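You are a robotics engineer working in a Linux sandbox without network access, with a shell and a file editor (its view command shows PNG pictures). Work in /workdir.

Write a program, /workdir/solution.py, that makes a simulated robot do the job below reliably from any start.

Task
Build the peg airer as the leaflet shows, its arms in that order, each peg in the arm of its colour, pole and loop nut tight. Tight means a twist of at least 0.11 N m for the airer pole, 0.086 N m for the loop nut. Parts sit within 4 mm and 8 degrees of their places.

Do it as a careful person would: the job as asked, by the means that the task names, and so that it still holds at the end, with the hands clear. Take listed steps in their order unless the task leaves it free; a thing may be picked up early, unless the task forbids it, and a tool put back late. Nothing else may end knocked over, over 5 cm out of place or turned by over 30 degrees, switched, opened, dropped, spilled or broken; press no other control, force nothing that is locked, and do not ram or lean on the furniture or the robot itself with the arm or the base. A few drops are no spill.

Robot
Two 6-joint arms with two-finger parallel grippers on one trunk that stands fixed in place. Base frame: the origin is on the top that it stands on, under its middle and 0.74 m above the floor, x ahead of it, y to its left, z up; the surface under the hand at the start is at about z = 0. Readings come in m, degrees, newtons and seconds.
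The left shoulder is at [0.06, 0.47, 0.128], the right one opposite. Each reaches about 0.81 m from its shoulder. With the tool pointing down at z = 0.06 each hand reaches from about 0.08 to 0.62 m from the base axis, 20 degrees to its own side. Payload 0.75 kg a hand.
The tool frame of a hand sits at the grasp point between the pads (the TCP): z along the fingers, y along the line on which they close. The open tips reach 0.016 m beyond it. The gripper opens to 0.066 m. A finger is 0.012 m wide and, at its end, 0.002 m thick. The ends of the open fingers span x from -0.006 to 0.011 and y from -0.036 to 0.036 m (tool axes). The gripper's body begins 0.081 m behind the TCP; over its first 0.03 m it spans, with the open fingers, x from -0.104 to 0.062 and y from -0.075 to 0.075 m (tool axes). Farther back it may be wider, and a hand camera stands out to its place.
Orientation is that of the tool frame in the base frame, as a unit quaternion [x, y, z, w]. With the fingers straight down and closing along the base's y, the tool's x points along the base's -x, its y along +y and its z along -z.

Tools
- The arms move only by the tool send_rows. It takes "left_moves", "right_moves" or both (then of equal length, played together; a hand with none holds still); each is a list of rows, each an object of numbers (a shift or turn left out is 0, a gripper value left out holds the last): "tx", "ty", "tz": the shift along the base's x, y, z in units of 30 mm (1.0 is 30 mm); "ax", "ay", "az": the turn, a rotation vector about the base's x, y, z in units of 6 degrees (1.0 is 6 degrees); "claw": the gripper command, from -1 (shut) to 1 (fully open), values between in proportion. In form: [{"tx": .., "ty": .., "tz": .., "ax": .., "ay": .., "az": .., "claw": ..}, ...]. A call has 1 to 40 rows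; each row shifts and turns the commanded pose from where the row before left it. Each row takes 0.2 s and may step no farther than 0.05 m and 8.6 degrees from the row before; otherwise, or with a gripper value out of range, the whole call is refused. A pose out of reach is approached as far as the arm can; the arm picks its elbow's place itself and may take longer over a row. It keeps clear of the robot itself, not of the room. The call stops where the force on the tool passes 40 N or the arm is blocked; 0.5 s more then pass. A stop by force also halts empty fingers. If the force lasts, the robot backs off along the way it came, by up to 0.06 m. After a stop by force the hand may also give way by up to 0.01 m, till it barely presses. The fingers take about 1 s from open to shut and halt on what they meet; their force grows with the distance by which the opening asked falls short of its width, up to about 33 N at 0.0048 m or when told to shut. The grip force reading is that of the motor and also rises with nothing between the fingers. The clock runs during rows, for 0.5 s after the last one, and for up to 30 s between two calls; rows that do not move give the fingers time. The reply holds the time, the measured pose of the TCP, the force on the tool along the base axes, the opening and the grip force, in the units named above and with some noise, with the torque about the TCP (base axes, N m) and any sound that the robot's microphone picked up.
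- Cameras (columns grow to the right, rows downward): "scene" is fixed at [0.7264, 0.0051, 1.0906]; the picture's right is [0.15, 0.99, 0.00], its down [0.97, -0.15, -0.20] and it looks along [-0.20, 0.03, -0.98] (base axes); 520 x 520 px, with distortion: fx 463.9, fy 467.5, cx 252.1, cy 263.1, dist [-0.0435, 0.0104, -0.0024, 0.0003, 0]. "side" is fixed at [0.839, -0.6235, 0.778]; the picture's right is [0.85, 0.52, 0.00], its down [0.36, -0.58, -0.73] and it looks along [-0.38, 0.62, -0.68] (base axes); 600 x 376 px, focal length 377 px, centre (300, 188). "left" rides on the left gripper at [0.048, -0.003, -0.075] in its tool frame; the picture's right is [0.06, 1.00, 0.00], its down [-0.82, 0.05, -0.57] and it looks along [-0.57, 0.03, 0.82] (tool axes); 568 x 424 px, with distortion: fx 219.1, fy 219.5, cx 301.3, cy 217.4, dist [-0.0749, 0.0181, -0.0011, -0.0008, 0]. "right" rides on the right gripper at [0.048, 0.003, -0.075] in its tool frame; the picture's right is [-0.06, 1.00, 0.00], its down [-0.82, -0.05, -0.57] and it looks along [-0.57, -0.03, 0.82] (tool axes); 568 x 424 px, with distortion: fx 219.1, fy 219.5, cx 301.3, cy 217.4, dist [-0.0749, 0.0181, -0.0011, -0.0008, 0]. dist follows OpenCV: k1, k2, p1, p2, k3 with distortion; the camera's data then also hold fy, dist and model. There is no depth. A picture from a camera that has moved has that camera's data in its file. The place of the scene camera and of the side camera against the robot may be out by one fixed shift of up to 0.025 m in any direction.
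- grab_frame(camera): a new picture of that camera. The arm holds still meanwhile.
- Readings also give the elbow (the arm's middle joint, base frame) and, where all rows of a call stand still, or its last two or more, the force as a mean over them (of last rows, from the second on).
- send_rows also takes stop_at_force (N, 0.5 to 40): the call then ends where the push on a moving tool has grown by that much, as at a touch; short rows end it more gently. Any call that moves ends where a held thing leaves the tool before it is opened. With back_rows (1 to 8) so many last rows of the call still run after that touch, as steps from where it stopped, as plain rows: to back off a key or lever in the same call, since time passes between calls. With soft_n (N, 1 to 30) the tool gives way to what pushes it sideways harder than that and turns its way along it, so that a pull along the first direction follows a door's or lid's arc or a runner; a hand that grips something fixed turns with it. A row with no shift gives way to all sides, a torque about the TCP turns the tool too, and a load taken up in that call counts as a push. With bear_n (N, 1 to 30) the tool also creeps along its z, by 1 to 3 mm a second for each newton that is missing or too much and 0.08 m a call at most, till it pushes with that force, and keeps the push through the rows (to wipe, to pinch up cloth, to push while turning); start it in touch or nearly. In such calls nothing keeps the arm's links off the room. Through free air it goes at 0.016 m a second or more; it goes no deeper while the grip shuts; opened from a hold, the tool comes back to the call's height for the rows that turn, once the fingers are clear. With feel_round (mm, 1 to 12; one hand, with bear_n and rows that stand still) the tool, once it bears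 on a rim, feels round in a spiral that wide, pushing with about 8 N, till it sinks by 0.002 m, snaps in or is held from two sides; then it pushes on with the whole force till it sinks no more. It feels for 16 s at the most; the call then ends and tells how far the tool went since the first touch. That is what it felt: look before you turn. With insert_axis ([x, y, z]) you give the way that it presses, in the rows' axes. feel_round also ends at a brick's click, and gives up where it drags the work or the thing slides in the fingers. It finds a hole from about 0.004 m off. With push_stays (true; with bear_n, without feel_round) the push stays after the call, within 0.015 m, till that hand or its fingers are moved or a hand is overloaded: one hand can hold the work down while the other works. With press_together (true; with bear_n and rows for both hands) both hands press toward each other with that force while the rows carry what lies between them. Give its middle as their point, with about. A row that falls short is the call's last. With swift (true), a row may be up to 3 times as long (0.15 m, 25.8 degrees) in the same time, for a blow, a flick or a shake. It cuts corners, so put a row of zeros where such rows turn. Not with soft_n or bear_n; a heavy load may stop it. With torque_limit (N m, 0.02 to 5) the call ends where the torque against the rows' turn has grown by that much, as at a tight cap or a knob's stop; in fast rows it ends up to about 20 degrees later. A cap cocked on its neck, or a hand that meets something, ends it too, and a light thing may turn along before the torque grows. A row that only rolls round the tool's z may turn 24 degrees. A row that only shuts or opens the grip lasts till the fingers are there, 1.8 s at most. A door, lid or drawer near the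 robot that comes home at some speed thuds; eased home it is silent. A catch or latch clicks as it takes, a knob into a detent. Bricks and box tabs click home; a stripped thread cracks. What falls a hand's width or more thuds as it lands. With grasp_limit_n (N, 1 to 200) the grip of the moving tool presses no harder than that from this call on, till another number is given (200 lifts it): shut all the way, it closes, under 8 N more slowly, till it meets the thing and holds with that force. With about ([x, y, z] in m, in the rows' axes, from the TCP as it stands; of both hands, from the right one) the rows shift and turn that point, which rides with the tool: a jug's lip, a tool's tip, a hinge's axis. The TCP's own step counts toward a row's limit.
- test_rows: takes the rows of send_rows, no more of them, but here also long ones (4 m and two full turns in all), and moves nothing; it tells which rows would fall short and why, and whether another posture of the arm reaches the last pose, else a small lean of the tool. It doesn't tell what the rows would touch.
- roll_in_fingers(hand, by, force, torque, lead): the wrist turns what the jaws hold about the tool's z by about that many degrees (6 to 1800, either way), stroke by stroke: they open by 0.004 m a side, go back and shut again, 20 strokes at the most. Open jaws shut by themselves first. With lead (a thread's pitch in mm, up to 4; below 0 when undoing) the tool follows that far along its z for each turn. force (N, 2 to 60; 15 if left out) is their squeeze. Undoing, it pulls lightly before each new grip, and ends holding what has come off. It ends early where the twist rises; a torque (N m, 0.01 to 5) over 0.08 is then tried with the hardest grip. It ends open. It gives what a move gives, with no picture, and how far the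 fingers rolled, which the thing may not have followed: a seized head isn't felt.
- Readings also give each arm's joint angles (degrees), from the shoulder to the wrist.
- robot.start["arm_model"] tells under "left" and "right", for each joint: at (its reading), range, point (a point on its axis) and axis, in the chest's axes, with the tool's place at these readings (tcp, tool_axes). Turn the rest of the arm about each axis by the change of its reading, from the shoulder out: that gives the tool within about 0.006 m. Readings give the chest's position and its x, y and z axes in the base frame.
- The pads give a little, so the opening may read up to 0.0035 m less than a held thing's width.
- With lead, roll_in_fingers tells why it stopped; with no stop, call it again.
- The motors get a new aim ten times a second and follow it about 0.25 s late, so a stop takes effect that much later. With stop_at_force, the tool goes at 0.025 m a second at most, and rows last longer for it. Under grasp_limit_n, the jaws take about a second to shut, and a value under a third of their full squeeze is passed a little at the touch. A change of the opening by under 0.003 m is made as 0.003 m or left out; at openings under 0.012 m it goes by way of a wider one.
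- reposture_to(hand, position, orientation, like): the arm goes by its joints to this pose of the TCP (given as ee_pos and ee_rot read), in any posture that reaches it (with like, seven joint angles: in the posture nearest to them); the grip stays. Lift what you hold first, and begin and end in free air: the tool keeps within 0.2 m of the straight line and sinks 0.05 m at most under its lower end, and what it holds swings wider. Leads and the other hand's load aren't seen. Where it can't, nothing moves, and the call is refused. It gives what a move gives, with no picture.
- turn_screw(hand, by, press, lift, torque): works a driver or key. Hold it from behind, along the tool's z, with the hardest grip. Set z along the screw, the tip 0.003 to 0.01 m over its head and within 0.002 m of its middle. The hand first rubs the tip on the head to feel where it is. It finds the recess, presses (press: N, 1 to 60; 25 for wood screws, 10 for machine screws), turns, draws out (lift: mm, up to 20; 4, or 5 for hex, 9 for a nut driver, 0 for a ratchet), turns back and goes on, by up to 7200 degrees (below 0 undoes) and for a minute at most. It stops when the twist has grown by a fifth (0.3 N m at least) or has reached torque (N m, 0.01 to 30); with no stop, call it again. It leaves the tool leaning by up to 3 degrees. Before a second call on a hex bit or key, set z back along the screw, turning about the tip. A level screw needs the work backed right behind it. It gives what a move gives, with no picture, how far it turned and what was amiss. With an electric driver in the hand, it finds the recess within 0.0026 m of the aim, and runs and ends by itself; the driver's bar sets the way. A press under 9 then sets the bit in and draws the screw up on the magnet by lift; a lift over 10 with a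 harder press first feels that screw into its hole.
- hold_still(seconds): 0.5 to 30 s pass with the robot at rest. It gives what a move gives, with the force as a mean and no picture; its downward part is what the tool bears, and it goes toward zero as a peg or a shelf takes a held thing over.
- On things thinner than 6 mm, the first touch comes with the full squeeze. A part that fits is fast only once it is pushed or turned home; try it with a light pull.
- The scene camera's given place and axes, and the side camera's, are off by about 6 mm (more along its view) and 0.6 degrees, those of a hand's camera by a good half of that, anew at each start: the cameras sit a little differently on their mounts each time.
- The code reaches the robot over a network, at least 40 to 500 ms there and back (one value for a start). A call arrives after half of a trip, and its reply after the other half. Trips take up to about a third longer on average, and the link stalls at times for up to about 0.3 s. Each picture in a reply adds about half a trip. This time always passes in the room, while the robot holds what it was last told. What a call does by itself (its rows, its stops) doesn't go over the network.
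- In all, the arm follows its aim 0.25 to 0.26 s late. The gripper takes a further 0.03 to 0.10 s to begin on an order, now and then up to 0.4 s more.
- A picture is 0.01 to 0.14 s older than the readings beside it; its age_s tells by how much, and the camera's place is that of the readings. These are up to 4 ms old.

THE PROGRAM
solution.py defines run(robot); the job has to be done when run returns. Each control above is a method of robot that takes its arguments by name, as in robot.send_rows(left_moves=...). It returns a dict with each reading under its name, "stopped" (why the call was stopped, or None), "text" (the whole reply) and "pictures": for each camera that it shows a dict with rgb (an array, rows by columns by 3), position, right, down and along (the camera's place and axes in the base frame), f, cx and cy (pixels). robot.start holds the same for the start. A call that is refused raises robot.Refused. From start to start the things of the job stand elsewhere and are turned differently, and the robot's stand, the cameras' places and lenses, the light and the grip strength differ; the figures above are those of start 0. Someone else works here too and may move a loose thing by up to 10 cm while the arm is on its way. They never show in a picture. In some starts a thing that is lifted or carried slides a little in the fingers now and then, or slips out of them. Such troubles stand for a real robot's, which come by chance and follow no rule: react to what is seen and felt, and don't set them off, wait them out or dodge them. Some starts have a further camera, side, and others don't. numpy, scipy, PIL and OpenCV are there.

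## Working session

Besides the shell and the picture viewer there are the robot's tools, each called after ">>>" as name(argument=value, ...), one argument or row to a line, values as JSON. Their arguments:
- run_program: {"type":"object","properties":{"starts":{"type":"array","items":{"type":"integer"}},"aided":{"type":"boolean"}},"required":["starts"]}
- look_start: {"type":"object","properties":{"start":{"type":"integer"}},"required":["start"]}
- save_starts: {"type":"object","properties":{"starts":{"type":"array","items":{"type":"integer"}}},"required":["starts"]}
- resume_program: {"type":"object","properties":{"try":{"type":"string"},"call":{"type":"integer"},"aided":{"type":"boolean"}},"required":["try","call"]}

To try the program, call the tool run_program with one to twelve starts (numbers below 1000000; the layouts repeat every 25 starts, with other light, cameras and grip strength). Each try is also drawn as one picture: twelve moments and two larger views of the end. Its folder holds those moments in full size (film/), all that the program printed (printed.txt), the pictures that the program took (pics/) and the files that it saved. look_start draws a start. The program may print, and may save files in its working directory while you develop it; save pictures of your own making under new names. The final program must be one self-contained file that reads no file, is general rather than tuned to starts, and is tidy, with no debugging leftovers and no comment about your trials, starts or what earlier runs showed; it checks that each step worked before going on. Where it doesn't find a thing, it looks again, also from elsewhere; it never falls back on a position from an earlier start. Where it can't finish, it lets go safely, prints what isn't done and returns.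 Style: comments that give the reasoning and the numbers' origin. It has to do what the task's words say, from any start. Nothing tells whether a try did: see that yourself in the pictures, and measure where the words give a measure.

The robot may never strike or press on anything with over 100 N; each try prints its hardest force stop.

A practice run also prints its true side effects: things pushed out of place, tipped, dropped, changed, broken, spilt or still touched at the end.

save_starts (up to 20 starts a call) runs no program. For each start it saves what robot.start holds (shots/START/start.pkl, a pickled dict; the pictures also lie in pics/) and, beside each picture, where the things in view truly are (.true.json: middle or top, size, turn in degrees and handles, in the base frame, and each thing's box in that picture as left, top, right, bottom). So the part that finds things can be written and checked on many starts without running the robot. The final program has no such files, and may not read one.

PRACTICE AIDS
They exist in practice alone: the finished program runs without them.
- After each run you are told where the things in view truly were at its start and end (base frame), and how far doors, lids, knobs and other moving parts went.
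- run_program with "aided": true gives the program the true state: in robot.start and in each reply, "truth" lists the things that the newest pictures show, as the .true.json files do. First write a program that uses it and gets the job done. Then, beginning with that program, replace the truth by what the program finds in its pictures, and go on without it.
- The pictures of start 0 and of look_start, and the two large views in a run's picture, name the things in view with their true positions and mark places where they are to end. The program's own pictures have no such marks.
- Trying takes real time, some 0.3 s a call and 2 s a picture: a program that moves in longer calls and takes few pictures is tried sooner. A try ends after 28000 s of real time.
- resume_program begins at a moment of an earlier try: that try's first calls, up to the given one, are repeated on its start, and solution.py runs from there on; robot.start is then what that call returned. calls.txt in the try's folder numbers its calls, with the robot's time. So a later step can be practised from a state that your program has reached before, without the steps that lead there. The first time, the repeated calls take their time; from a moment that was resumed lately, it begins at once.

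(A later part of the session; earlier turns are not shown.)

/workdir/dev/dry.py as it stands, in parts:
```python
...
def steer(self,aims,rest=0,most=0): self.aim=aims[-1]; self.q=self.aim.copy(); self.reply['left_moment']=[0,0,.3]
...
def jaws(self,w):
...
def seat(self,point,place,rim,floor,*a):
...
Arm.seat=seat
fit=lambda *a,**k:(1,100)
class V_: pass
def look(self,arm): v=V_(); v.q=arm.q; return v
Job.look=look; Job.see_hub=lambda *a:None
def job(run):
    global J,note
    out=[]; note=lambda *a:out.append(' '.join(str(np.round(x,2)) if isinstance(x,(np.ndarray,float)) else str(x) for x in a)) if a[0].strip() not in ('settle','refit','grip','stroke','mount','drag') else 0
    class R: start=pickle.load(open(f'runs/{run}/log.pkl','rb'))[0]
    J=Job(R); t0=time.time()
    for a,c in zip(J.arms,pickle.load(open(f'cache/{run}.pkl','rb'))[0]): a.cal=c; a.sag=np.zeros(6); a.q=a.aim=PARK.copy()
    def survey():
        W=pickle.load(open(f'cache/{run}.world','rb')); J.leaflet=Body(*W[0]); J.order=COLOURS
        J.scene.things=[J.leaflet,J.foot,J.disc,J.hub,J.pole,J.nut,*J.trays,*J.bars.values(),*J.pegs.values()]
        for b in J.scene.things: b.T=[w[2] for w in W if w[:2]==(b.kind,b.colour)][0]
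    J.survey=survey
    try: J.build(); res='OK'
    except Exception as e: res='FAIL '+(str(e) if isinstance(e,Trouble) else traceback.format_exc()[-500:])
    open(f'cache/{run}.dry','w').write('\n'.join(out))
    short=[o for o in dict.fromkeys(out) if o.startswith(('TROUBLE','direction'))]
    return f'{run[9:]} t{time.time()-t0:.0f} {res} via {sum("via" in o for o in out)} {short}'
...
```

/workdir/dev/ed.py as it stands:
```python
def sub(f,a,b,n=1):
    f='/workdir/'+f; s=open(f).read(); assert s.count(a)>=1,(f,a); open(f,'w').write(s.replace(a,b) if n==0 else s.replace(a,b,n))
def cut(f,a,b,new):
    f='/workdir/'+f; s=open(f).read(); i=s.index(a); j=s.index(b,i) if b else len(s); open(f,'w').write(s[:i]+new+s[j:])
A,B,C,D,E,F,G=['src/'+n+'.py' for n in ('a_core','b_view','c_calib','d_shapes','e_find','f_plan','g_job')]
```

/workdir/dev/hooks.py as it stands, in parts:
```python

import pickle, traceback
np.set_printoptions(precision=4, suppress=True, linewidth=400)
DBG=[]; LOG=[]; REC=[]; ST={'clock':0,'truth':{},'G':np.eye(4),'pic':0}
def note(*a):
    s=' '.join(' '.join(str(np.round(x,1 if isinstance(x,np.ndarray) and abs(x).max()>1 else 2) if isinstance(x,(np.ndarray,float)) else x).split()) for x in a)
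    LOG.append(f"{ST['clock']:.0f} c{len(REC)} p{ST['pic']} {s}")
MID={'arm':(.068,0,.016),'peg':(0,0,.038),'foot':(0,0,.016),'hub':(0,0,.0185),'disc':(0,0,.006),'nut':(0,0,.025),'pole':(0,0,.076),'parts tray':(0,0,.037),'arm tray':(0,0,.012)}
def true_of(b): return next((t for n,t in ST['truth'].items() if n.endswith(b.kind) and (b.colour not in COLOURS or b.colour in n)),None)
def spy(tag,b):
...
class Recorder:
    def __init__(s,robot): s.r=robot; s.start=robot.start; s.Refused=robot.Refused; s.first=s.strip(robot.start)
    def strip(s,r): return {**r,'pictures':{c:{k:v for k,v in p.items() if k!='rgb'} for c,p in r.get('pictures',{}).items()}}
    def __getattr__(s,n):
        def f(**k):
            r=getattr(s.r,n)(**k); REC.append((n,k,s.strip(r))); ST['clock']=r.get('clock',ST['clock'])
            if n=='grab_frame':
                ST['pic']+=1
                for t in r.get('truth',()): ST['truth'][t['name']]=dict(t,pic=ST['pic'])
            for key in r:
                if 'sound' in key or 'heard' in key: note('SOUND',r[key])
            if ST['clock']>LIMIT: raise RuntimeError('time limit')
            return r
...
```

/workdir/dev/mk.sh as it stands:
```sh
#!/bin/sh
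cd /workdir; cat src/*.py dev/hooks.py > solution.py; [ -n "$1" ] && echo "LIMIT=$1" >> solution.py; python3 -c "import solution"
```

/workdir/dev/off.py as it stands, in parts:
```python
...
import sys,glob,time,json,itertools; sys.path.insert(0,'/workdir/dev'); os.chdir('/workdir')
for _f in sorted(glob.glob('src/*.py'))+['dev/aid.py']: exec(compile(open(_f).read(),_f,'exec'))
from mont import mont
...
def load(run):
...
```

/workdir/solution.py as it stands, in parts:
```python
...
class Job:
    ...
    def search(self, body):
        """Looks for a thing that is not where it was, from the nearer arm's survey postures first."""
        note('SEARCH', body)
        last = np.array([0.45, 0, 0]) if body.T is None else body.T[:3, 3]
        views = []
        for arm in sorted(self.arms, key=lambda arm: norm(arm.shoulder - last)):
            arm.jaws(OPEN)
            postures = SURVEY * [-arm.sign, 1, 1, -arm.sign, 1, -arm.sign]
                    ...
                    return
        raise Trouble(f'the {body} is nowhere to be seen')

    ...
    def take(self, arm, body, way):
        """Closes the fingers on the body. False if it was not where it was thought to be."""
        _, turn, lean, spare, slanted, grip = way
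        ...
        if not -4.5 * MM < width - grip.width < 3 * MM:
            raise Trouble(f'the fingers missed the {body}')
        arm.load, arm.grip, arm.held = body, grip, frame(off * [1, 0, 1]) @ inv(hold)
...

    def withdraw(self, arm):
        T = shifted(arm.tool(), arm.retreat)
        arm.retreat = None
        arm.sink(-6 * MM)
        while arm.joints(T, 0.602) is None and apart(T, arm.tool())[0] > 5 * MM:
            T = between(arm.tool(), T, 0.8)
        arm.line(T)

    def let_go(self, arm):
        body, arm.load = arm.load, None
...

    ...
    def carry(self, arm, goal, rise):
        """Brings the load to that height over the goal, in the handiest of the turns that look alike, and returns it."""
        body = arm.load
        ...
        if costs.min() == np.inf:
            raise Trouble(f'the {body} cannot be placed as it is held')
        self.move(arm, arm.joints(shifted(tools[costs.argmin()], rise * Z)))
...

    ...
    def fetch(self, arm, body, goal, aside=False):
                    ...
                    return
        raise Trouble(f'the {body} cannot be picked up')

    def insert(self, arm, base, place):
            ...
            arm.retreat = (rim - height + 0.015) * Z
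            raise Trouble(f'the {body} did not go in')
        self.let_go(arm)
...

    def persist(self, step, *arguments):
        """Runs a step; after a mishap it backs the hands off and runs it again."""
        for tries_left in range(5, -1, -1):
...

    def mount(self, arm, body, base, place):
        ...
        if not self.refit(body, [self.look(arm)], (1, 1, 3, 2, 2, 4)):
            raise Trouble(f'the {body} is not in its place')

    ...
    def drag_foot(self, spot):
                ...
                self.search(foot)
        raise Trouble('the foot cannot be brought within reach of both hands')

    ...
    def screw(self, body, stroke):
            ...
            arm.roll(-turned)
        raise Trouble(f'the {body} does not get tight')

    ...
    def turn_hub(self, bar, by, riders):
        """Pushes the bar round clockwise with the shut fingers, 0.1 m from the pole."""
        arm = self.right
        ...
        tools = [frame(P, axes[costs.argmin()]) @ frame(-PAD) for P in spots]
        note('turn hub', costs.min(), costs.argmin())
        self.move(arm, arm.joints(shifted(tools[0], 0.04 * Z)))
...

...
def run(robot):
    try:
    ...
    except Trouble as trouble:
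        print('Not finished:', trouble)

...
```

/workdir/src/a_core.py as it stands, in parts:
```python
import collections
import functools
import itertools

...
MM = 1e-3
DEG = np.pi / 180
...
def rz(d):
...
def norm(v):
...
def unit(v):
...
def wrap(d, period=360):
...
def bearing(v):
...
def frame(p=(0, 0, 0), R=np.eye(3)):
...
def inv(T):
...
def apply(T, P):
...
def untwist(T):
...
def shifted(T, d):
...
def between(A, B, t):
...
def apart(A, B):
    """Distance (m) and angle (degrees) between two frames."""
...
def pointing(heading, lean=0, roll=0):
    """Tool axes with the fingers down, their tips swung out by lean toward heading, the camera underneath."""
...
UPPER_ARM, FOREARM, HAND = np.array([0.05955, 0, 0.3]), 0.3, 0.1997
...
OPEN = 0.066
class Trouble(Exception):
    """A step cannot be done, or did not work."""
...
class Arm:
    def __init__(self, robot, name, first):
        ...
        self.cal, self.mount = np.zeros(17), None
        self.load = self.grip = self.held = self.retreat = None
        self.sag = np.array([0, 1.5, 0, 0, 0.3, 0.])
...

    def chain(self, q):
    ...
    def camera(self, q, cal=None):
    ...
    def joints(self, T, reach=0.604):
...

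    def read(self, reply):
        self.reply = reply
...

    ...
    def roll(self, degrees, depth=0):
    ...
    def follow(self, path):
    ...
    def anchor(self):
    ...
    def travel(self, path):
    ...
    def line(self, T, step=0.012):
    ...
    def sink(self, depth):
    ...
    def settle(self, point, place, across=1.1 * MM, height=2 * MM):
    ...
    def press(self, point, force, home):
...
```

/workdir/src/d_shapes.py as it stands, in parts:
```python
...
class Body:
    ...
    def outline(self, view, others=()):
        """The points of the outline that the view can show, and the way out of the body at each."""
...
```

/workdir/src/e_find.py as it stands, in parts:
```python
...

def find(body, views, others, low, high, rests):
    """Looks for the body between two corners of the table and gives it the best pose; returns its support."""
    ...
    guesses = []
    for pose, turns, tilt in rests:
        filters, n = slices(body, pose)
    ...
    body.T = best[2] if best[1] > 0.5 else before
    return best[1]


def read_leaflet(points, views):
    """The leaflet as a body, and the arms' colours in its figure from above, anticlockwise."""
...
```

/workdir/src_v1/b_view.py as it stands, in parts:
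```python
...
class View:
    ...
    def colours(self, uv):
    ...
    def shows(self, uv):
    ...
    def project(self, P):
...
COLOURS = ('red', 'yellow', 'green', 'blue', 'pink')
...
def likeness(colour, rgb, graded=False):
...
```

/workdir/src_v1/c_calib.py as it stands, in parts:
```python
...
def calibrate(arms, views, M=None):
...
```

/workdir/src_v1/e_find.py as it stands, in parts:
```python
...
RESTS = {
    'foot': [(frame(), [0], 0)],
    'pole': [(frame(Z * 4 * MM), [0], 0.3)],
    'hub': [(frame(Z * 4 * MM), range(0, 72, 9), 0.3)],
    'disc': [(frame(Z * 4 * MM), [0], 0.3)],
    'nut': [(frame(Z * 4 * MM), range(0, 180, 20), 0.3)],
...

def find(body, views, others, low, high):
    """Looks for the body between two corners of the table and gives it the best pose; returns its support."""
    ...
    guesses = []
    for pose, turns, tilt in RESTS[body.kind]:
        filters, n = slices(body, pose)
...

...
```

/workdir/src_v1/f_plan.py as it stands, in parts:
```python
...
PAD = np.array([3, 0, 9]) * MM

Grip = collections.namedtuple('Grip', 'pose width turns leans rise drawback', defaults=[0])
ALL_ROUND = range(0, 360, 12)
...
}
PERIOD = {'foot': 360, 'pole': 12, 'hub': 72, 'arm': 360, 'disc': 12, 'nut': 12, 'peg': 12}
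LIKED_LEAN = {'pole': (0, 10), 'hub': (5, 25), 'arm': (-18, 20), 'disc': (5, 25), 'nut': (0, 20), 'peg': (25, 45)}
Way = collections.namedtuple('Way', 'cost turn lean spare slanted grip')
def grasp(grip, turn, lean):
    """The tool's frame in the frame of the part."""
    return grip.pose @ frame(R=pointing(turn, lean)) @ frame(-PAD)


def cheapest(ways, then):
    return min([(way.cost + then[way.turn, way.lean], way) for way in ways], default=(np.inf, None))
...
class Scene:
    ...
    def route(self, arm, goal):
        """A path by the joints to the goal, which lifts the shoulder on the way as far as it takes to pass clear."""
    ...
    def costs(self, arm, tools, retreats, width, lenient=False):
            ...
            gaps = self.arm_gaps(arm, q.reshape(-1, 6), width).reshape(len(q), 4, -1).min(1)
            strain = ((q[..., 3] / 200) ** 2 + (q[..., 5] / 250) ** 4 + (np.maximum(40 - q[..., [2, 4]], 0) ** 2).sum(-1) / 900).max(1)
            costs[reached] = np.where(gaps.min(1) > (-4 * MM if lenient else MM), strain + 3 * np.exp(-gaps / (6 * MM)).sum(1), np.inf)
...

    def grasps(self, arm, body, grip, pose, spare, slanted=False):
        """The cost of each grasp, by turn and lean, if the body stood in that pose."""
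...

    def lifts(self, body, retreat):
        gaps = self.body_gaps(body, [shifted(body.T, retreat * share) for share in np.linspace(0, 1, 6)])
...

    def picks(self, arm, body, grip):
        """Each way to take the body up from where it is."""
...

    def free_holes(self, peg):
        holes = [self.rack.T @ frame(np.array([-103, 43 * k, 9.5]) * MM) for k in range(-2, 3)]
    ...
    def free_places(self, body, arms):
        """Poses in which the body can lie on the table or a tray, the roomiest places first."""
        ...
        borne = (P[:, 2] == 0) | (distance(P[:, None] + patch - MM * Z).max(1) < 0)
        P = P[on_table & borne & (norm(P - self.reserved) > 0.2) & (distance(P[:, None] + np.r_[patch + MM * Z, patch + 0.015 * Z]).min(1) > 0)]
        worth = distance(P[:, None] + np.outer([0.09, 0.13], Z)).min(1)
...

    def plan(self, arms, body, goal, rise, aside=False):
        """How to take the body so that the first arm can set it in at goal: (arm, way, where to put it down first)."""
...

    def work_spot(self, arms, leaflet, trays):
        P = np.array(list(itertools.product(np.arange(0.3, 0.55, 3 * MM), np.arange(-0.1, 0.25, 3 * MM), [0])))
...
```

```bash
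cd /workdir && python3 - <<'E'
exec(open('dev/ed.py').read())
sub(E,"def find(body, views, others, low, high, rests):","def find(body, views, others, low, high):")
sub(E,"in rests:","in RESTS[body.kind]:")
cut(F,"Grip = collections","PERIOD =",'''Grip = collections.namedtuple('Grip', 'pose width turns leans rise drawback short', defaults=[0, 0])
ALL_ROUND = range(0, 360, 12)
CROSSWISE = [*range(-144, -47, 8), *range(48, 145, 8)]
GRIPS = {
    'foot': [Grip(frame(Z * 30 * MM), 8 * MM, (66, 78, 90, 102, 114, 246, 258, 270, 282, 294), range(-32, 33, 8), 0.05)],
    'pole': [Grip(frame(Z * 79 * MM), 22 * MM, ALL_ROUND, range(-120, 121, 10), 0.095)],
    'hub': [Grip(frame(Z * 33 * MM), 22 * MM, ALL_ROUND, range(-40, 41, 5), 0.05)],
    'arm': [Grip(frame(np.array([x, 0, 25]) * MM), 12 * MM, (0, 180), range(-42, 43, 4), 0.04, drawback)
            for x, drawback in ((13, 0), (44, 4))],
    'disc': [Grip(frame(Z * 10 * MM), 52 * MM, ALL_ROUND, range(-40, 41, 5), 0.05)],
    'nut': [Grip(frame(Z * 11 * MM), 26 * MM, (0, 180), range(-120, 121, 5), 0.07),
            Grip(frame(Z * 11 * MM), 26 * MM, (-30, -15, 15, 30, 150, 165, 195, 210), range(-40, 41, 5), 0.07, 3),
            Grip(frame(Z * 7 * MM), 26 * MM, (90, 270), CROSSWISE, 0.07)],
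    'peg': [Grip(frame(Z * 70 * MM), 26 * MM, ALL_ROUND, range(-144, 145, 8), 0.08),
            Grip(frame(Z * 38 * MM), 12 * MM, ALL_ROUND, CROSSWISE, 0.05, np.inf),
            Grip(frame(Z * 70 * MM), 26 * MM, ALL_ROUND, CROSSWISE, 0.04, np.inf, 5 * MM)],
}
''')
sub(F,"frame(-PAD)\n\n\ndef cheapest","frame(-PAD - grip.short * Z)\n\n\ndef cheapest")
sub(F,"(np.maximum(40 - q[..., [2, 4]], 0) ** 2).sum(-1) / 900).max(1)","((np.maximum([52, 40] - q[..., [2, 4]], 0) / [15, 30]) ** 2).sum(-1)).max(1)")
cut(F,"    def grasps(self","    def lifts(",'''    @contextlib.contextmanager
    def imagining(self, absent=(), present=()):
        """The scene without some of its things and with some others."""
        real = self.things
        self.things = [thing for thing in real if thing not in absent] + list(present)
        try:
            yield
        finally:
            self.things = real

    def grasps(self, arm, grip, pose, spare, slanted=False, lenient=False):
        """The cost of each grasp, by turn and lean, on a body in that pose."""
        tools = [pose @ grasp(grip, turn, lean) for turn in grip.turns for lean in grip.leans]
        retreats = [grip.rise * (-T[:3, 2] if slanted else Z) for T in tools]
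        return self.costs(arm, tools, retreats, grip.width + 2 * spare, lenient).reshape(-1, len(grip.leans))

''')
cut(F,"    def picks(self","    def free_holes(",'''    def picks(self, arm, body, grip, lenient=False):
        """Each way to take the body up from where it is."""
        ways = []
        for spare, slanted in [(8 * MM, False), (4 * MM, False), (5 * MM, True)]:
            if not ways if slanted else self.lifts(body, grip.rise * Z):
                costs = self.grasps(arm, grip, body.T, spare, slanted, lenient) + (spare < 8 * MM)
                for i, j in np.argwhere(costs < np.inf):
                    T = body.T @ grasp(grip, grip.turns[i], grip.leans[j])
                    if not slanted or self.lifts(body, -grip.rise * T[:3, 2]):
                        ways.append(Way(costs[i, j], i, j, spare, slanted, grip))
        return ways

    def puts(self, arm, body, grip, pose, rise):
        """The cost of letting go in that pose, by the grasp's turn and lean; the body may be turned as it looks alike."""
        period = PERIOD[body.kind]
        turns = grip.turns if period == 360 else ALL_ROUND
        with self.imagining([body]):
            costs = self.grasps(arm, grip._replace(turns=turns, rise=rise), shifted(pose, 6 * MM * Z), 4 * MM)
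        return np.array([costs[abs(wrap(np.array(turns) - turn, period)) <= 6].min(0) for turn in grip.turns])

''')
sub(F," & (norm(P - self.reserved) > 0.2) & "," & ")
cut(F,"    def plan(self","    def work_spot(",'''    def plan(self, arms, body, goal, rise, lenient=False):
        """How to take the body so that the first arm can set it in at goal: (arm, way, where to put it down first)."""
        mounts = self.mounts(arms[0], body, goal, rise)
        cost, way = min((cheapest(self.picks(arms[0], body, grip, lenient), then) for grip, then in mounts), key=lambda c: c[0])
        if cost < np.inf:
            note('  direct', body, cost, way.grip.leans[way.lean], way[3:5], way.grip.drawback, lenient)
            return arms[0], way, None
        return self.detour(arms, body, mounts, rise, lenient)

    def detour(self, arms, body, mounts, rise, lenient=False):
        for arm, grip in itertools.product(arms, GRIPS[body.kind]):
            ways = self.picks(arm, body, grip, lenient)
            if not ways:
                continue
            best, enough = (np.inf, None, None), 10
            with self.imagining([body], [self.canopy]):
                holes = self.free_holes(body) if grip is GRIPS['peg'][0] else []
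                for stops in itertools.chain([holes], self.free_places(body, {arm, arms[0]})):
                    for stop in stops:
                        then = self.mounts(arm, body, stop, rise)[0][1] if stops is holes else self.puts(arm, body, grip, stop, 0.04)
                        cost, way = cheapest(ways, then)
                        if cost < best[0]:
                            with self.imagining(present=[Body(body.kind, body.colour, stop)]):
                                cost += min(np.min(self.grasps(arms[0], last, stop, 8 * MM) + then) for last, then in mounts)
                            best = min(best, (cost, way, stop), key=lambda b: b[0])
                    if best[0] < enough:
                        break
                    enough += 0.5
            if best[0] < np.inf:
                note('  via', body, best[2][:3, 3] / MM, best[2][2, 2], best[0], grip.leans[best[1].lean], grip.width, grip.short, lenient)
                return arm, *best[1:]

''')
sub(A,"import collections\n","import collections\nimport contextlib\n")
E
cat > src/g_job.py <<'E'


# ---------------------------------------------------------------- the job

SURVEY = np.array([[0, -25, 110, 0, 85, 0], [-5, 15, 72, -25, 100, -60], [-12, 18, 58, 0, 100, -130],
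                   [-10, 25, 55, 35, 110, 35], [-30, 25, 55, 15, 110, 85], [-45, 15, 68, -15, 75, 40],
                   [-45, 15, 65, 15, 70, 130], [-45, 10, 55, -5, 95, 140], [-28, 12, 70, 10, 70, 150],
                   [-8, 10, 75, 0, 85, 160], [-30, 5, 78, -10, 102, 110], [-20, -35, 125, 25, 72, 70.]])
PARK = SURVEY[0]
TABLE = (0.15, -0.65), (0.8, 0.65)

# Heights of each part over its final place: where it clears the airer, first meets it, and comes to rest on it.
Seat = collections.namedtuple('Seat', 'clear rim floor')
SEATS = {kind: Seat(*np.array(heights) * MM) for kind, heights in {
    'pole': (12, 12, 3.5), 'hub': (62, 62, 0), 'arm': (18, 18, 1), 'disc': (24, 24, 1),
    'nut': (12, 12, 6), 'peg': (64.5, 14.5, 8)}.items()}
HOVER = 12 * MM
POCKET, RING = 22.5 * MM, 127.5 * MM


def upright(T):
    return frame(T[:3, 3], rz(bearing(T[:3, 0])))


class Job:
    def __init__(self, robot):
        self.robot, self.scene = robot, Scene()
        self.left, self.right = self.arms = [Arm(robot, name, robot.start) for name in ('left', 'right')]
        self.trays = [Body('parts tray', 'grey'), Body('arm tray', 'grey')]
        self.foot, self.disc = Body('foot', 'slate'), Body('disc', 'slate')
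        self.hub, self.pole, self.nut = [Body(kind, 'white') for kind in ('hub', 'pole', 'nut')]
        self.bars, self.pegs = [[Body(kind, colour) for colour in COLOURS] for kind in ('arm', 'peg')]
        self.places = {body: frame(Z * height * MM) for body, height in
                       ((self.foot, 0), (self.pole, 20), (self.hub, 110), (self.disc, 148), (self.nut, 160))}
        self.built, self.tight, self.proud = [self.foot], [], []

    # ------------------------------------------------------------ moving and looking

    def move(self, arm, q):
        if q is None:
            raise Trouble(f'the {arm.name} arm does not reach')
        for other in self.arms:
            if other is not arm and max(abs(other.q - PARK)[:3]) > 25:
                other.travel(self.scene.route(other, PARK))
        arm.travel(self.scene.route(arm, q))

    def look(self, arm):
        return View(arm, self.robot.grab_frame(camera=arm.name)['pictures'][arm.name])

    def survey(self):
        for arm in self.arms:
            View(arm, self.robot.start['pictures'][arm.name])
        for arm in self.arms[::-1]:
            arm.anchor()
            arm.travel([arm.q, PARK])
        views = []
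        for elsewhere in (0, 1, -1):
            for arm in self.arms[::-1]:
                for q in (SURVEY + elsewhere * np.array([4, 0, 0, 0, 0, 12])) * [-arm.sign, 1, 1, -arm.sign, 1, -arm.sign]:
                    arm.travel([arm.q, q])
                    views.append(self.look(arm))
            self.leaflet, order = read_leaflet(calibrate(self.arms, views), views)
            if order:
                break
        else:
            raise Trouble('the leaflet cannot be read')
        for parts, out, height in ((self.bars, POCKET, 116 * MM), (self.pegs, POCKET + RING, 83.5 * MM)):
            parts.sort(key=lambda part: order.index(part.colour))
            self.places.update({part: frame(R=rz(72 * k)) @ frame([out, 0, height]) for k, part in enumerate(parts)})
        things = self.scene.things = [self.leaflet]
        left, right = [[view for view in views if view.arm is arm] for arm in self.arms]
        for bodies, pictures, low, high in (([self.foot], views, (0.25, -0.25), (0.7, 0.25)),
                                            ([self.trays[1], *self.bars], right, (0.25, -0.65), (0.78, 0)),
                                            ([self.trays[0], self.hub, self.pole, self.nut, self.disc, *self.pegs],
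                                             left, (0.22, 0), (0.78, 0.62))):
            for body in bodies:
                if not find(body, pictures, things, low, high):
                    self.search(body)
                things.append(body)

    def search(self, body):
        """Looks for a thing that is not where it was, from the nearer arm's survey postures first."""
        note('SEARCH', body)
        last = np.array([0.45, 0, 0]) if body.T is None else body.T[:3, 3]
        views = []
        for arm in sorted((arm for arm in self.arms if not arm.load), key=lambda arm: norm(arm.shoulder - last)):
            arm.jaws(OPEN)
            postures = SURVEY * [-arm.sign, 1, 1, -arm.sign, 1, -arm.sign]
            for q in sorted(postures, key=lambda q: norm(apply(inv(arm.camera(q)), last * [1, 1, 0]) - [0, -0.08, 0.2])):
                try:
                    self.move(arm, q)
                except Trouble:
                    continue
                views.append(self.look(arm))
                if len(views) % 4 == 0 and (body in self.built[1:] and self.refit([body], views, (3, 3, 3, 2, 2, 4))
                                            or find(body, views, self.scene.things, *TABLE)):
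                    spy('found', body)
                    body.strayed = False
                    return views
        raise Trouble(f'the {body} is nowhere to be seen')

    def refit(self, bodies, views, spread, pivot=None, shifts=(0 * Z,), enough=0.33):
        """Corrects the pose of bodies that move as one from the views, if these show them; tells whether they do."""
        before, fits = [body.T for body in bodies], []
        for shift in shifts:
            for body, T in zip(bodies, before):
                body.T = shifted(T, shift)
            support = fit(bodies, views, spread, self.scene.things, pivot, (14, 8, 5, 3, 2))
            fits.append((support - 4 * norm(shift), [body.T for body in bodies]))
        support, poses = max(fits, key=lambda f: f[0])
        P = frame(before[0][:3, 3]) if pivot is None else pivot
        note('  refit', 'airer' if len(bodies) > 1 else bodies[0], [round(float(f[0]), 2) for f in fits], ST['n'], untwist(inv(P) @ poses[0] @ inv(before[0]) @ P) / np.repeat([MM, DEG], 3))
        for body, T in zip(bodies, poses if support > enough else before):
            body.T = T
        spy('', bodies[-1])
        return support > enough

    def place(self, body, base):
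        """The final place of a part, going by the pose of another part."""
        return upright(base.T @ inv(self.places[base]) @ self.places[body])

    def stand_airer(self, T):
        for body in self.built:
            body.T = T @ self.places[body]

    def see_airer(self, views):
        """Measures where the airer stands and how it is turned; tells whether the views show it."""
        bars, turns = [bar for bar in self.bars if bar in self.built], np.arange(-180, 180, 2)
        poses = np.array([self.foot.T @ frame(R=rz(turn)) for turn in turns])
        votes = np.ones(len(turns))
        for bar, view in itertools.product(bars, views):
            uv = view.project([apply(T @ self.places[bar], np.linspace([20, 0, 28], [110, 0, 28], 10) * MM) for T in poses])
            votes += np.sum(likeness(bar.colour, view.colours(uv)) * view.shows(uv), 1)
        best = np.argmax(votes * (1 - abs(turns) / 360))
        if bars: note('  votes', turns[best], votes[best], votes[90])
        self.stand_airer(poses[best])
        core = [body for body in self.built if body.kind in ('foot', 'pole', 'hub')]
        return self.refit(core + bars, views, (3, 3, 0, 0, 0, 4 * (self.hub in core)))

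    def inspect(self, arm):
        """Checks from where the empty hand is that the airer is as it should be, above all its newest part."""
        arm.jaws(OPEN)
        views = [self.look(arm)]
        if not self.see_airer(views):
            views = self.search(self.foot)
            self.see_airer(views)
        for body in [body for body in self.built[:-1] if body.colour in COLOURS] + self.built[-1:]:
            place = body.T
            in_sight = sum(len(body.outline(view, self.scene.things)[0]) for view in views) > 25
            if in_sight and not self.refit([body], views, (1.5, 1.5, 3, 2, 2, 4)):
                self.search(body)
            if apart(body.T, place)[0] > 0.015:
                self.built.remove(body)
                raise Trouble(f'the {body} is not in its place')
            body.T = place

    # ------------------------------------------------------------ taking and placing

    def take(self, arm, body, way):
        """Closes the fingers on the body. False if it was not where it was thought to be."""
        _, turn, lean, spare, slanted, grip = way
        hold = grasp(grip, grip.turns[turn], grip.leans[lean])
        planned = body.T @ hold
        retreat = grip.rise * (-planned[:3, 2] if slanted else Z)
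        self.move(arm, arm.joints(shifted(planned, retreat)))
        arm.jaws(OPEN)
        tilt = 0.3 if body.T[2, 2] > 0.99 else 3
        if not self.refit([body], [self.look(arm)], (4, 4, 0.5, tilt, tilt, 5), frame((body.T @ grip.pose)[:3, 3]),
                          enough=0.5 if body.kind == 'arm' else 0.36):
            self.search(body)
            return False
        T = body.T @ hold
        distance, angle = apart(T, planned)
        if distance > 4 * MM or angle > 8:
            return False
        arm.jaws(grip.width + 2 * spare)
        arm.retreat = retreat
        arm.line(shifted(T, unit(retreat) * MM))
        arm.settle(PAD, apply(T, PAD))
        off = apply(inv(arm.tool()) @ T, PAD) - PAD
        width = arm.jaws(0)
        note('  grip', body, width / MM)
        if not -4.5 * MM < width - grip.width < 3 * MM:
            raise Trouble(f'the fingers missed the {body}')
        arm.load, arm.grip, arm.held = body, grip, frame(off * [1, 0, 1]) @ inv(hold)
        return True

    def withdraw(self, arm):
        T = shifted(arm.tool(), arm.retreat)
        arm.retreat = None
        arm.sink(-6 * MM)
        while arm.joints(T, 0.6) is None and apart(T, arm.tool())[0] > 5 * MM:
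            T = between(arm.tool(), T, 0.8)
        arm.line(T)

    def let_go(self, arm):
        body, arm.load = arm.load, None
        body.T = arm.tool() @ arm.held
        arm.jaws(arm.grip.width + 8 * MM)
        self.withdraw(arm)

    def see_load(self, arm):
        """Measures how the load sits in the fingers, where it may have slid down or swung about the pads."""
        view, body = self.look(arm), arm.load
        tool = arm.tool(view.q)
        body.T = tool @ arm.held
        down = tool[:3, 1] * tool[2, 1] - Z
        self.refit([body], [view], (2.5, 0.7, 2.5, 1, 5, 1), tool @ frame(PAD), [down * d * MM for d in (0, 5, 10)])
        arm.held = inv(tool) @ body.T
        return view

    def carry(self, arm, goal, rise):
        """Brings the load to that height over the goal, in the handiest of the turns that look alike, and returns it."""
        body = arm.load
        goals = [goal @ frame(R=rz(turn)) for turn in range(0, 360, PERIOD[body.kind])]
        tools = [shifted(T, 6 * MM * Z) @ inv(arm.held) for T in goals]
        costs = self.scene.costs(arm, tools, [rise * Z] * len(goals), arm.grip.width + 8 * MM, lenient=True)
        if costs.min() == np.inf:
            raise Trouble(f'the {body} cannot be placed as it is held')
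        self.move(arm, arm.joints(shifted(tools[costs.argmin()], rise * Z)))
        return goals[costs.argmin()]

    def put_down(self, arm, pose):
        if arm.load.kind == 'peg' and pose[2, 2] > 0.9:
            self.insert(arm, self.scene.rack, inv(self.scene.rack.T) @ pose)
        else:
            pose = self.carry(arm, pose, 0.03)
            self.see_load(arm)
            arm.retreat = 0.04 * Z
            arm.line(shifted(pose, 3 * MM * Z) @ inv(arm.held))
            place = apply(pose @ inv(arm.held), PAD)
            arm.seat(PAD, place, 1, place[2], 4 * MM, -1)
        self.let_go(arm)

    def shift_peg(self, peg):
        """Moves a peg out of the way, to where it can be taken for even the farthest ring."""
        spot, rise = self.scene.canopy.T[:3, 3], SEATS['peg'].clear + HOVER
        ring = frame(spot, rz(bearing(spot - self.left.shoulder))) @ self.places[self.pegs[0]]
        for _ in range(3):
            if peg.strayed:
                self.search(peg)
            mounts = self.scene.mounts(self.left, peg, ring, rise)
            plan = self.scene.detour(self.arms, peg, mounts, rise) or self.scene.detour(self.arms, peg, mounts, rise, True)
            if plan and self.take(plan[0], peg, plan[1]):
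                plan[0].bound_for = plan[2]
                self.withdraw(plan[0])
                return self.put_down(plan[0], plan[2])
        raise Trouble(f'the {peg} cannot be moved out of the way')

    def fetch(self, arm, body, goal):
        """Gets the body into that arm's fingers in a way that suits the goal."""
        arms, rise = sorted(self.arms, key=lambda other: other is not arm), SEATS[body.kind].clear + HOVER
        for _ in range(8):
            if body.strayed:
                self.search(body)
            plan = self.scene.plan(arms, body, goal, rise)
            if not plan:
                near = [peg for peg in self.pegs if peg is not body and peg not in self.built
                        and body.distance(apply(peg.T, peg.points)).min() < 0.03]
                if near:
                    self.shift_peg(near[0])
                    continue
                plan = self.scene.plan(arms, body, goal, rise, lenient=True)
            if not plan:
                break
            taker, way, taker.bound_for = plan
            if self.take(taker, body, way):
                self.withdraw(taker)
                if taker.bound_for is None:
                    return
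                self.put_down(taker, taker.bound_for)
        body.strayed = True
        raise Trouble(f'the {body} cannot be picked up')

    def insert(self, arm, base, offset):
        """Sets the load in at its place, given in the frame of the base, and returns that place as it was turned."""
        body = arm.load
        clear, rim, floor = SEATS[body.kind]
        goal = upright(base.T @ offset)
        offset = offset @ inv(goal) @ self.carry(arm, goal, clear + HOVER)
        arm.retreat = HOVER * Z
        views, guess = [], base.T
        for heights in ([clear], [rim]) if clear == rim else ([clear, rim + 4 * MM], [rim]):
            views.append(self.see_load(arm))
            base.T = guess
            spread = (2.5, 2.5, 1.5, 0.5, 0.5, 2) if base.kind == 'arm' else (1.5, 1.5, 0.2, 0.1, 0.1, 3)
            if not self.refit([base], views, spread, frame(goal[:3, 3])) and base in self.built and not self.see_airer(views):
                self.foot.strayed = True
                raise Trouble('the airer is not where it was')
            goal = upright(base.T @ offset)
            for height in heights:
                over = shifted(goal, (height + 5 * MM) * Z)
                distance, angle = apart(arm.tool() @ arm.held, over)
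                if distance > 4 * MM or angle > 1.5:
                    arm.line(over @ inv(arm.held))
                arm.retreat = (clear + HOVER - height) * Z
        lead = Z * (clear - rim)
        arm.settle(apply(arm.held, lead), apply(over, lead), height=2.5 * MM)
        arm.retreat = (clear + HOVER) * Z
        place = apply(goal, lead)
        arm.seat(apply(arm.held, lead), place, place[2] + rim, place[2] + floor, widest=(4 if base.kind == 'arm' else 6) * MM)
        self.see_load(arm)
        height = body.T[2, 3] - goal[2, 3]
        note('  height', height / MM)
        if height > (rim + 4 * MM if base.kind == 'arm' else floor + max(3 * MM, 0.25 * (rim - floor))):
            arm.retreat = (clear + HOVER - height) * Z
            raise Trouble(f'the {body} did not go in')
        arm.retreat = max(clear + HOVER, arm.grip.rise) * Z
        return offset

    def press_home(self, arm, bar):
        """Presses the held peg through the ribs of the bar's ring; tells how far it still stands proud."""
        peg = arm.load
        for force in (10, 13, 16):
            head = arm.grip.pose[:3, 3]
            try:
                arm.press(apply(arm.held, head), -force * (Z + 0.25 * bar.T[:3, 0]), apply(self.place(peg, self.foot), head)[2])
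            except Trouble as trouble:
                note('TROUBLE in press', trouble)
                if not arm.load:
                    raise
            view = self.see_load(arm)
            neck = apply(peg.T, 0.057 * Z)
            bar.T = shifted(bar.T, (neck - apply(bar.T, [RING, 0, 0.025])) * [1, 1, 0])
            self.refit([bar], [view], (0.5, 0.5, 4, 1.5, 1.5, 3), frame(neck), [0 * Z, -5 * MM * Z])
            proud = peg.T[2, 3] - self.place(peg, bar)[2, 3]
            note('  proud', proud / MM)
            if proud < 2.5 * MM:
                break
        return proud

    def persist(self, step, *arguments):
        """Runs a step; after a mishap it backs the hands off and runs it again."""
        for tries_left in range(5, -1, -1):
            try:
                self.back_off()
                for arm in self.arms:
                    if arm.load and arm.bound_for is not None:
                        self.put_down(arm, arm.bound_for)
                if self.foot.strayed:
                    self.see_airer(self.search(self.foot))
                return step(*arguments)
            except Trouble as trouble:
                note('TROUBLE', trouble)
                if not tries_left:
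                    raise

    def back_off(self):
        for arm in self.arms:
            if arm.load is self.foot:
                arm.load = None
            if arm.retreat is not None:
                if not arm.load:
                    arm.jaws(arm.width + 0.012)
                self.withdraw(arm)

    def mount(self, arm, body, base):
        if body in self.built:
            return
        note('mount', body)
        if arm.load is not body:
            self.fetch(arm, body, self.place(body, base))
        self.places[body] = self.places[base] @ self.insert(arm, base, inv(self.places[base]) @ self.places[body])
        if body.kind == 'peg':
            proud = self.press_home(arm, base)
            if proud > SEATS['peg'].floor + 3 * MM:
                raise Trouble(f'the {body} did not go in')
            if proud > 4 * MM:
                self.proud.append(body)
        self.built.append(body)
        self.let_go(arm)
        self.inspect(arm)

    # ------------------------------------------------------------ the steps

    def drag_foot(self):
        foot, grip, spot = self.foot, GRIPS['foot'][0], self.scene.canopy.T[:3, 3]
        stud = grip.pose[:3, 3]
        for attempt in range(6):
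            foot.T = frame(foot.T[:3, 3] * [1, 1, 0], rz(bearing(spot - foot.T[:3, 3])))
            gap = spot - foot.T[:3, 3]
            note('drag', gap / MM)
            if norm(gap + 2 * MM * X) < (5 + attempt) * MM:
                return
            options = [(*cheapest(self.scene.picks(arm, foot, grip), self.scene.puts(arm, foot, grip, shifted(foot.T, gap), grip.rise)), arm)
                       for arm in self.arms if not arm.load]
            cost, way, arm = min(options, key=lambda option: option[0])
            if cost == np.inf:
                break
            note('  plan', arm.name, cost, grip.leans[way.lean], grip.turns[way.turn])
            if not self.take(arm, foot, way):
                continue
            for _ in range(4):
                gap = (spot - apply(arm.tool() @ arm.held, stud)) * [1, 1, 0]
                if norm(gap) > 1.5 * MM:
                    n = int(norm(gap) / (7 * MM)) + 1
                    path = [arm.joints(shifted(arm.tool(), gap * k / n)) for k in range(1, n + 1)]
                    arm.steer([arm.aim + q - arm.q for q in path if q is not None], 2)
            self.let_go(arm)
            foot.T = frame(apply(foot.T, stud) * [1, 1, 0])
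            arm.jaws(OPEN)
            if not self.refit([foot], [self.look(arm)], (4, 4, 0, 0, 0, 0), enough=0.5):
                self.search(foot)
        raise Trouble('the foot cannot be brought within reach of both hands')

    def clear_spot(self):
        scene = self.scene
        spot = scene.canopy.T[:3, 3]
        for peg in sorted(self.pegs, key=lambda peg: -peg.T[2, 2] - norm(peg.T[:3, 3] - spot)):
            out = norm((apply(peg.T, peg.points) - spot)[:, :2]).min()
            with scene.imagining(present=[scene.canopy]):
                shut_in = out < 0.15 or out < 0.22 and all(way.cost > 8 for way in scene.picks(self.left, peg, GRIPS['peg'][0]))
            if shut_in:
                self.shift_peg(peg)

    def screw(self, body, stroke):
        arm, grip = self.left, GRIPS[body.kind][0]
        starts = [grasp(grip, turn, 0) for turn in grip.turns if arm.joints(body.T @ grasp(grip, turn, 0)) is not None]
        if not starts:
            raise Trouble(f'the {body} is out of reach')
        hold = min(starts, key=lambda hold: abs(arm.joints(body.T @ hold)[5] + stroke / 2))
        self.move(arm, arm.joints(arm.raised(body.T @ hold, grip.rise)))
        self.inspect(arm)
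        self.refit([body], [self.look(arm)], (2, 2, 0.5, 0.3, 0.3, 8))
        T = upright(body.T) @ hold
        arm.jaws(grip.width + 0.022)
        arm.retreat = grip.rise * Z
        axis = apply(body.T, grip.pose[:3, 3]) + MM * Z
        arm.line(shifted(T, axis - apply(T, PAD * Z)))
        torques = [0]
        tight = lambda: np.mean(torques[-2:]) > 0.26 or min(torques[-6:]) > 0.19
        for _ in range(20):
            arm.settle(PAD * Z, axis, 1.3 * MM, 2.5 * MM)
            if not -3.5 * MM < arm.jaws(0) - grip.width < 2 * MM:
                raise Trouble(f'the fingers missed the {body}')
            turns, centres = [0], []
            while turns[-1] < stroke and not tight():
                step = min(45 if torques[-1] < 0.14 and body not in self.tight else 15, stroke - turns[-1])
                arm.roll(step, 0 if turns[-1] else 4 * MM)
                turns.append(turns[-1] + step)
                torques.append(arm.reply[arm.name + '_moment'][2])
                centres.append(apply(arm.tool(), PAD * Z) - axis)
            note('  stroke', arm.width / MM, np.mean(centres, 0) / MM, torques[-len(centres):])
            arm.jaws(grip.width + 0.022)
            self.places[body] = frame(self.places[body][:3, 3], rz(bearing((inv(self.foot.T) @ arm.tool())[:3, 0])))
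            self.stand_airer(self.foot.T)
            if tight():
                self.tight.append(body)
                self.withdraw(arm)
                return self.inspect(arm)
            swing = np.exp(-1j * DEG * np.array(turns[1:]))
            middle = np.linalg.lstsq(np.c_[swing ** 0, swing], np.array(centres) @ [1, 1j, 0], rcond=None)[0][0]
            axis[:2] += np.clip([0.6 * middle.real, 0.6 * middle.imag], -2 * MM, 2 * MM)
            note('    axis', (axis - body.T[:3, 3])[:2] / MM)
            arm.roll(-stroke, -3 * MM)
        raise Trouble(f'the {body} does not get tight')

    def turn_hub(self, bar, by):
        """Pushes the bar round clockwise with the shut fingers, 0.1 m from the pole."""
        arm, scene = self.right, self.scene
        start = bearing(bar.T[:3, 0])
        spots = [self.foot.T[:3, 3] + rz(start + a) @ [0.1, 0, 0.135] for a in np.linspace(16, 6 - by, 22)]
        sweeps = np.array([[frame(P, pointing(heading, lean)) @ frame(-PAD) for P in spots]
                           for heading in range(0, 360, 20) for lean in range(-40, 41, 10)])
        costs = scene.costs(arm, sweeps[:, 0], [0.05 * Z] * len(sweeps), 0)
        with scene.imagining(set(self.bars) & set(self.built)):
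            costs += sum(scene.costs(arm, sweeps[:, k], [0.05 * Z] * len(sweeps), 0) for k in (7, 14, 21))
        note('turn hub', by, costs.min(), costs.argmin())
        if costs.min() == np.inf:
            raise Trouble('the hub cannot be turned')
        tools = list(sweeps[costs.argmin()])
        self.move(arm, arm.joints(shifted(tools[0], 0.05 * Z)))
        arm.jaws(0)
        arm.retreat = 0.05 * Z
        arm.line(tools[0])
        self.foot.strayed = True
        arm.follow([arm.joints(T) for T in tools + tools[-2:-4:-1]])
        self.foot.strayed = False
        self.stand_airer(self.foot.T @ frame(R=rz(-by)))
        self.withdraw(arm)
        self.inspect(arm)

    def fit_pole(self):
        if self.pole not in self.built and apart(self.foot.T, self.scene.canopy.T)[0] > 0.015:
            self.drag_foot()
        self.mount(self.left, self.pole, self.foot)
        self.screw(self.pole, 315)

    def handy_pocket(self):
        """The direction of the pocket that the right hand fills best."""
        directions = range(240, 300, 5)
        pockets = [frame(self.foot.T[:3, 3], rz(d)) @ self.places[self.bars[0]] for d in directions]
        costs = [min(then.min() for _, then in self.scene.mounts(self.right, self.bars[0], T, 0.03)) for T in pockets]
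        note('direction', np.array(costs))
        return directions[2 + np.argmin(np.convolve(np.minimum(costs, 20), np.ones(5), 'valid'))]

    def fit_bar(self, direction):
        bar = self.right.load or next(bar for bar in self.bars if bar not in self.built)
        ahead = lambda bar: wrap(bearing(self.place(bar, self.foot)[:3, 0]) - direction - 155) + 155
        for _ in range(7):
            handles = [bar for bar in self.bars if bar in self.built]
            if ahead(bar) < 12 or not handles or self.right.load:
                return self.mount(self.right, bar, self.hub)
            handle = min(handles, key=ahead)
            self.turn_hub(handle, min(ahead(bar), 72 + ahead(handle), 85))
        raise Trouble('the hub does not turn')

    def fit_nut(self):
        self.mount(self.left, self.nut, self.disc)
        self.screw(self.nut, 180)

    def fit_peg(self):
        peg = self.left.load or next(peg for peg in self.pegs if peg not in self.built)
        self.mount(self.left, peg, self.bars[self.pegs.index(peg)])

    def build(self):
        scene = self.scene
        self.survey()
        spy('survey', self)
        scene.table = Delaunay(np.concatenate([apply(t.T, t.points) for t in scene.things] + [[a.shoulder for a in self.arms]])[:, :2])
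        scene.canopy, scene.rack = Body('canopy', None, frame(scene.work_spot(self.arms, self.leaflet, self.trays))), self.trays[0]
        note('spot', scene.canopy.T[:3, 3] / MM)
        self.persist(self.clear_spot)
        self.persist(self.drag_foot)
        self.persist(self.fit_pole)
        direction = self.handy_pocket()
        self.stand_airer(frame(self.foot.T[:3, 3], rz(direction)))
        self.persist(self.mount, self.left, self.hub, self.pole)
        while set(self.bars) - set(self.built):
            self.persist(self.fit_bar, direction)
        self.persist(self.mount, self.left, self.disc, self.hub)
        self.persist(self.fit_nut)
        while set(self.pegs) - set(self.built):
            self.persist(self.fit_peg)
        self.persist(self.fit_nut)
        self.move(self.left, PARK)


def run(robot):
    try:
        Job(robot).build()
    except Trouble as trouble:
        print('Not finished:', trouble)
E
python3 - <<'E'
exec(open('/workdir/dev/ed.py').read())
sub(A,"self.load = self.grip = self.held = self.retreat = None","self.load = self.grip = self.held = self.bound_for = self.retreat = None")
sub(A,"    def read(self, reply):",'''    def raised(self, T, height):
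        """The tool frame T raised by that height, and leant as far as it takes to stay well within reach."""
        across = np.cross(unit((T[:3, 3] - self.shoulder) * [1, 1, 0]), Z)
        for lean in range(0, 60, 2):
            above = frame(T[:3, 3] + height * Z, cv2.Rodrigues(across * lean * DEG)[0] @ T[:3, :3])
            if norm(apply(above, -HAND * Z) - self.shoulder) < 0.59:
                break
        return above

    def read(self, reply):''')
cut(G,"    def withdraw(self","    def let_go",'''    def withdraw(self, arm):
        retreat, arm.retreat = arm.retreat, None
        T = shifted(arm.tool(), retreat)
        arm.sink(-6 * MM)
        arm.line(arm.raised(T, 0) if arm.joints(T, 0.6) is None else T)

''')
sub(E,"    return best[1]\n","    return best[1] > 0.5\n")
sub('dev/aid.py',"def note(","DBG=[]; ST={}\ndef note(")
sub('dev/hooks.py',"import pickle, traceback","import pickle, traceback, time")
sub('dev/hooks.py',"            r=getattr(s.r,n)(**k); ","            t0=time.time(); r=getattr(s.r,n)(**k); r['wall']=(t0,time.time(),time.process_time()); ")
sub('dev/dry.py',"fit=lambda *a,**k:(1,100)","fit=lambda *a,**k:1\nST['n']=0; Arm.press=lambda s,p,f,h:s.line(shifted(s.tool(),(h-apply(s.tool(),p)[2])*Z))")
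sub('dev/dry.py',"Job.see_hub=lambda *a:None","Job.inspect=lambda s,a:(a.jaws(OPEN),s.stand_airer(s.foot.T)); Job.search=lambda s,b:0")
sub('dev/dry.py',"J.order=COLOURS","J.places.update({p:frame(R=rz(72*k))@frame([o,0,h]) for P,o,h in ((J.bars,POCKET,.116),(J.pegs,POCKET+RING,.0835)) for k,p in enumerate(P)})")
sub('dev/dry.py',"*J.bars.values(),*J.pegs.values()","*J.bars,*J.pegs")
sub('dev/dry.py',"'mount','drag')","'mount','drag','height','proud')")
sub('dev/dry.py',"('TROUBLE','direction')","('TROUBLE','  via')")
E
cd /workdir; timeout 550 python3 dev/dry.py 0 106 111 113 114 122; cat cache/027_start0.dry
```

```text
0 t14 FAIL n put_down
    self.insert(arm, self.scene.rack, inv(self.scene.rack.T) @ pose)
    ~~~~~~~~~~~^^^^^^^^^^^^^^^^^^^^^^^^^^^^^^^^^^^^^^^^^^^^^^^^^^^^^
  File "src/g_job.py", line 299, in insert
    arm.seat(apply(arm.held, lead), place, place[2] + rim, place[2] + floor, widest=(4 if base.kind == 'arm' else 6) * MM)
    ~~~~~~~~^^^^^^^^^^^^^^^^^^^^^^^^^^^^^^^^^^^^^^^^^^^^^^^^^^^^^^^^^^^^^^^^^^^^^^^^^^^^^^^^^^^^^^^^^^^^^^^^^^^^^^^^^^^^^^
TypeError: seat() got an unexpected keyword argument 'widest'
 via 1 ['  via yellow peg [412.54 359.6    9.5 ] 1.0 7.05 8 0.03 0 False']
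106 t12 FAIL n put_down
    self.insert(arm, self.scene.rack, inv(self.scene.rack.T) @ pose)
    ~~~~~~~~~~~^^^^^^^^^^^^^^^^^^^^^^^^^^^^^^^^^^^^^^^^^^^^^^^^^^^^^
  File "src/g_job.py", line 299, in insert
    arm.seat(apply(arm.held, lead), place, place[2] + rim, place[2] + floor, widest=(4 if base.kind == 'arm' else 6) * MM)
    ~~~~~~~~^^^^^^^^^^^^^^^^^^^^^^^^^^^^^^^^^^^^^^^^^^^^^^^^^^^^^^^^^^^^^^^^^^^^^^^^^^^^^^^^^^^^^^^^^^^^^^^^^^^^^^^^^^^^^^
TypeError: seat() got an unexpected keyword argument 'widest'
 via 1 ['  via red peg [408.36 350.46   9.5 ] 1.0 6.34 32 0.03 0 False']
111 t12 FAIL n put_down
    self.insert(arm, self.scene.rack, inv(self.scene.rack.T) @ pose)
    ~~~~~~~~~~~^^^^^^^^^^^^^^^^^^^^^^^^^^^^^^^^^^^^^^^^^^^^^^^^^^^^^
  File "src/g_job.py", line 299, in insert
    arm.seat(apply(arm.held, lead), place, place[2] + rim, place[2] + floor, widest=(4 if base.kind == 'arm' else 6) * MM)
    ~~~~~~~~^^^^^^^^^^^^^^^^^^^^^^^^^^^^^^^^^^^^^^^^^^^^^^^^^^^^^^^^^^^^^^^^^^^^^^^^^^^^^^^^^^^^^^^^^^^^^^^^^^^^^^^^^^^^^^
TypeError: seat() got an unexpected keyword argument 'widest'
 via 1 ['  via red peg [406.18 402.47   9.5 ] 1.0 6.11 8 0.03 0 False']
113 t12 FAIL n put_down
    self.insert(arm, self.scene.rack, inv(self.scene.rack.T) @ pose)
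    ~~~~~~~~~~~^^^^^^^^^^^^^^^^^^^^^^^^^^^^^^^^^^^^^^^^^^^^^^^^^^^^^
  File "src/g_job.py", line 299, in insert
    arm.seat(apply(arm.held, lead), place, place[2] + rim, place[2] + floor, widest=(4 if base.kind == 'arm' else 6) * MM)
    ~~~~~~~~^^^^^^^^^^^^^^^^^^^^^^^^^^^^^^^^^^^^^^^^^^^^^^^^^^^^^^^^^^^^^^^^^^^^^^^^^^^^^^^^^^^^^^^^^^^^^^^^^^^^^^^^^^^^^^
TypeError: seat() got an unexpected keyword argument 'widest'
 via 1 ['  via pink peg [439.54 406.33   9.5 ] 1.0 6.24 8 0.03 0 False']
114 t4 FAIL lf.places[base]) @ self.places[body])
                                            ~~~~~~~~~~~^^^^^^^^^^^^^^^^^^^^^^^^^^^^^^^^^^^^^^^^^^^^^^^^^^^^^^^
  File "src/g_job.py", line 299, in insert
    arm.seat(apply(arm.held, lead), place, place[2] + rim, place[2] + floor, widest=(4 if base.kind == 'arm' else 6) * MM)
    ~~~~~~~~^^^^^^^^^^^^^^^^^^^^^^^^^^^^^^^^^^^^^^^^^^^^^^^^^^^^^^^^^^^^^^^^^^^^^^^^^^^^^^^^^^^^^^^^^^^^^^^^^^^^^^^^^^^^^^
TypeError: seat() got an unexpected keyword argument 'widest'
 via 0 []
122 t15 FAIL n put_down
    self.insert(arm, self.scene.rack, inv(self.scene.rack.T) @ pose)
    ~~~~~~~~~~~^^^^^^^^^^^^^^^^^^^^^^^^^^^^^^^^^^^^^^^^^^^^^^^^^^^^^
  File "src/g_job.py", line 299, in insert
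    arm.seat(apply(arm.held, lead), place, place[2] + rim, place[2] + floor, widest=(4 if base.kind == 'arm' else 6) * MM)
    ~~~~~~~~^^^^^^^^^^^^^^^^^^^^^^^^^^^^^^^^^^^^^^^^^^^^^^^^^^^^^^^^^^^^^^^^^^^^^^^^^^^^^^^^^^^^^^^^^^^^^^^^^^^^^^^^^^^^^^
TypeError: seat() got an unexpected keyword argument 'widest'
 via 1 ['  via green peg [434.36 404.57   9.5 ] 1.0 6.29 8 0.03 0 False']
spot [399.  62.   0.]
  via yellow peg [412.54 359.6    9.5 ] 1.0 7.05 8 0.03 0 False
```

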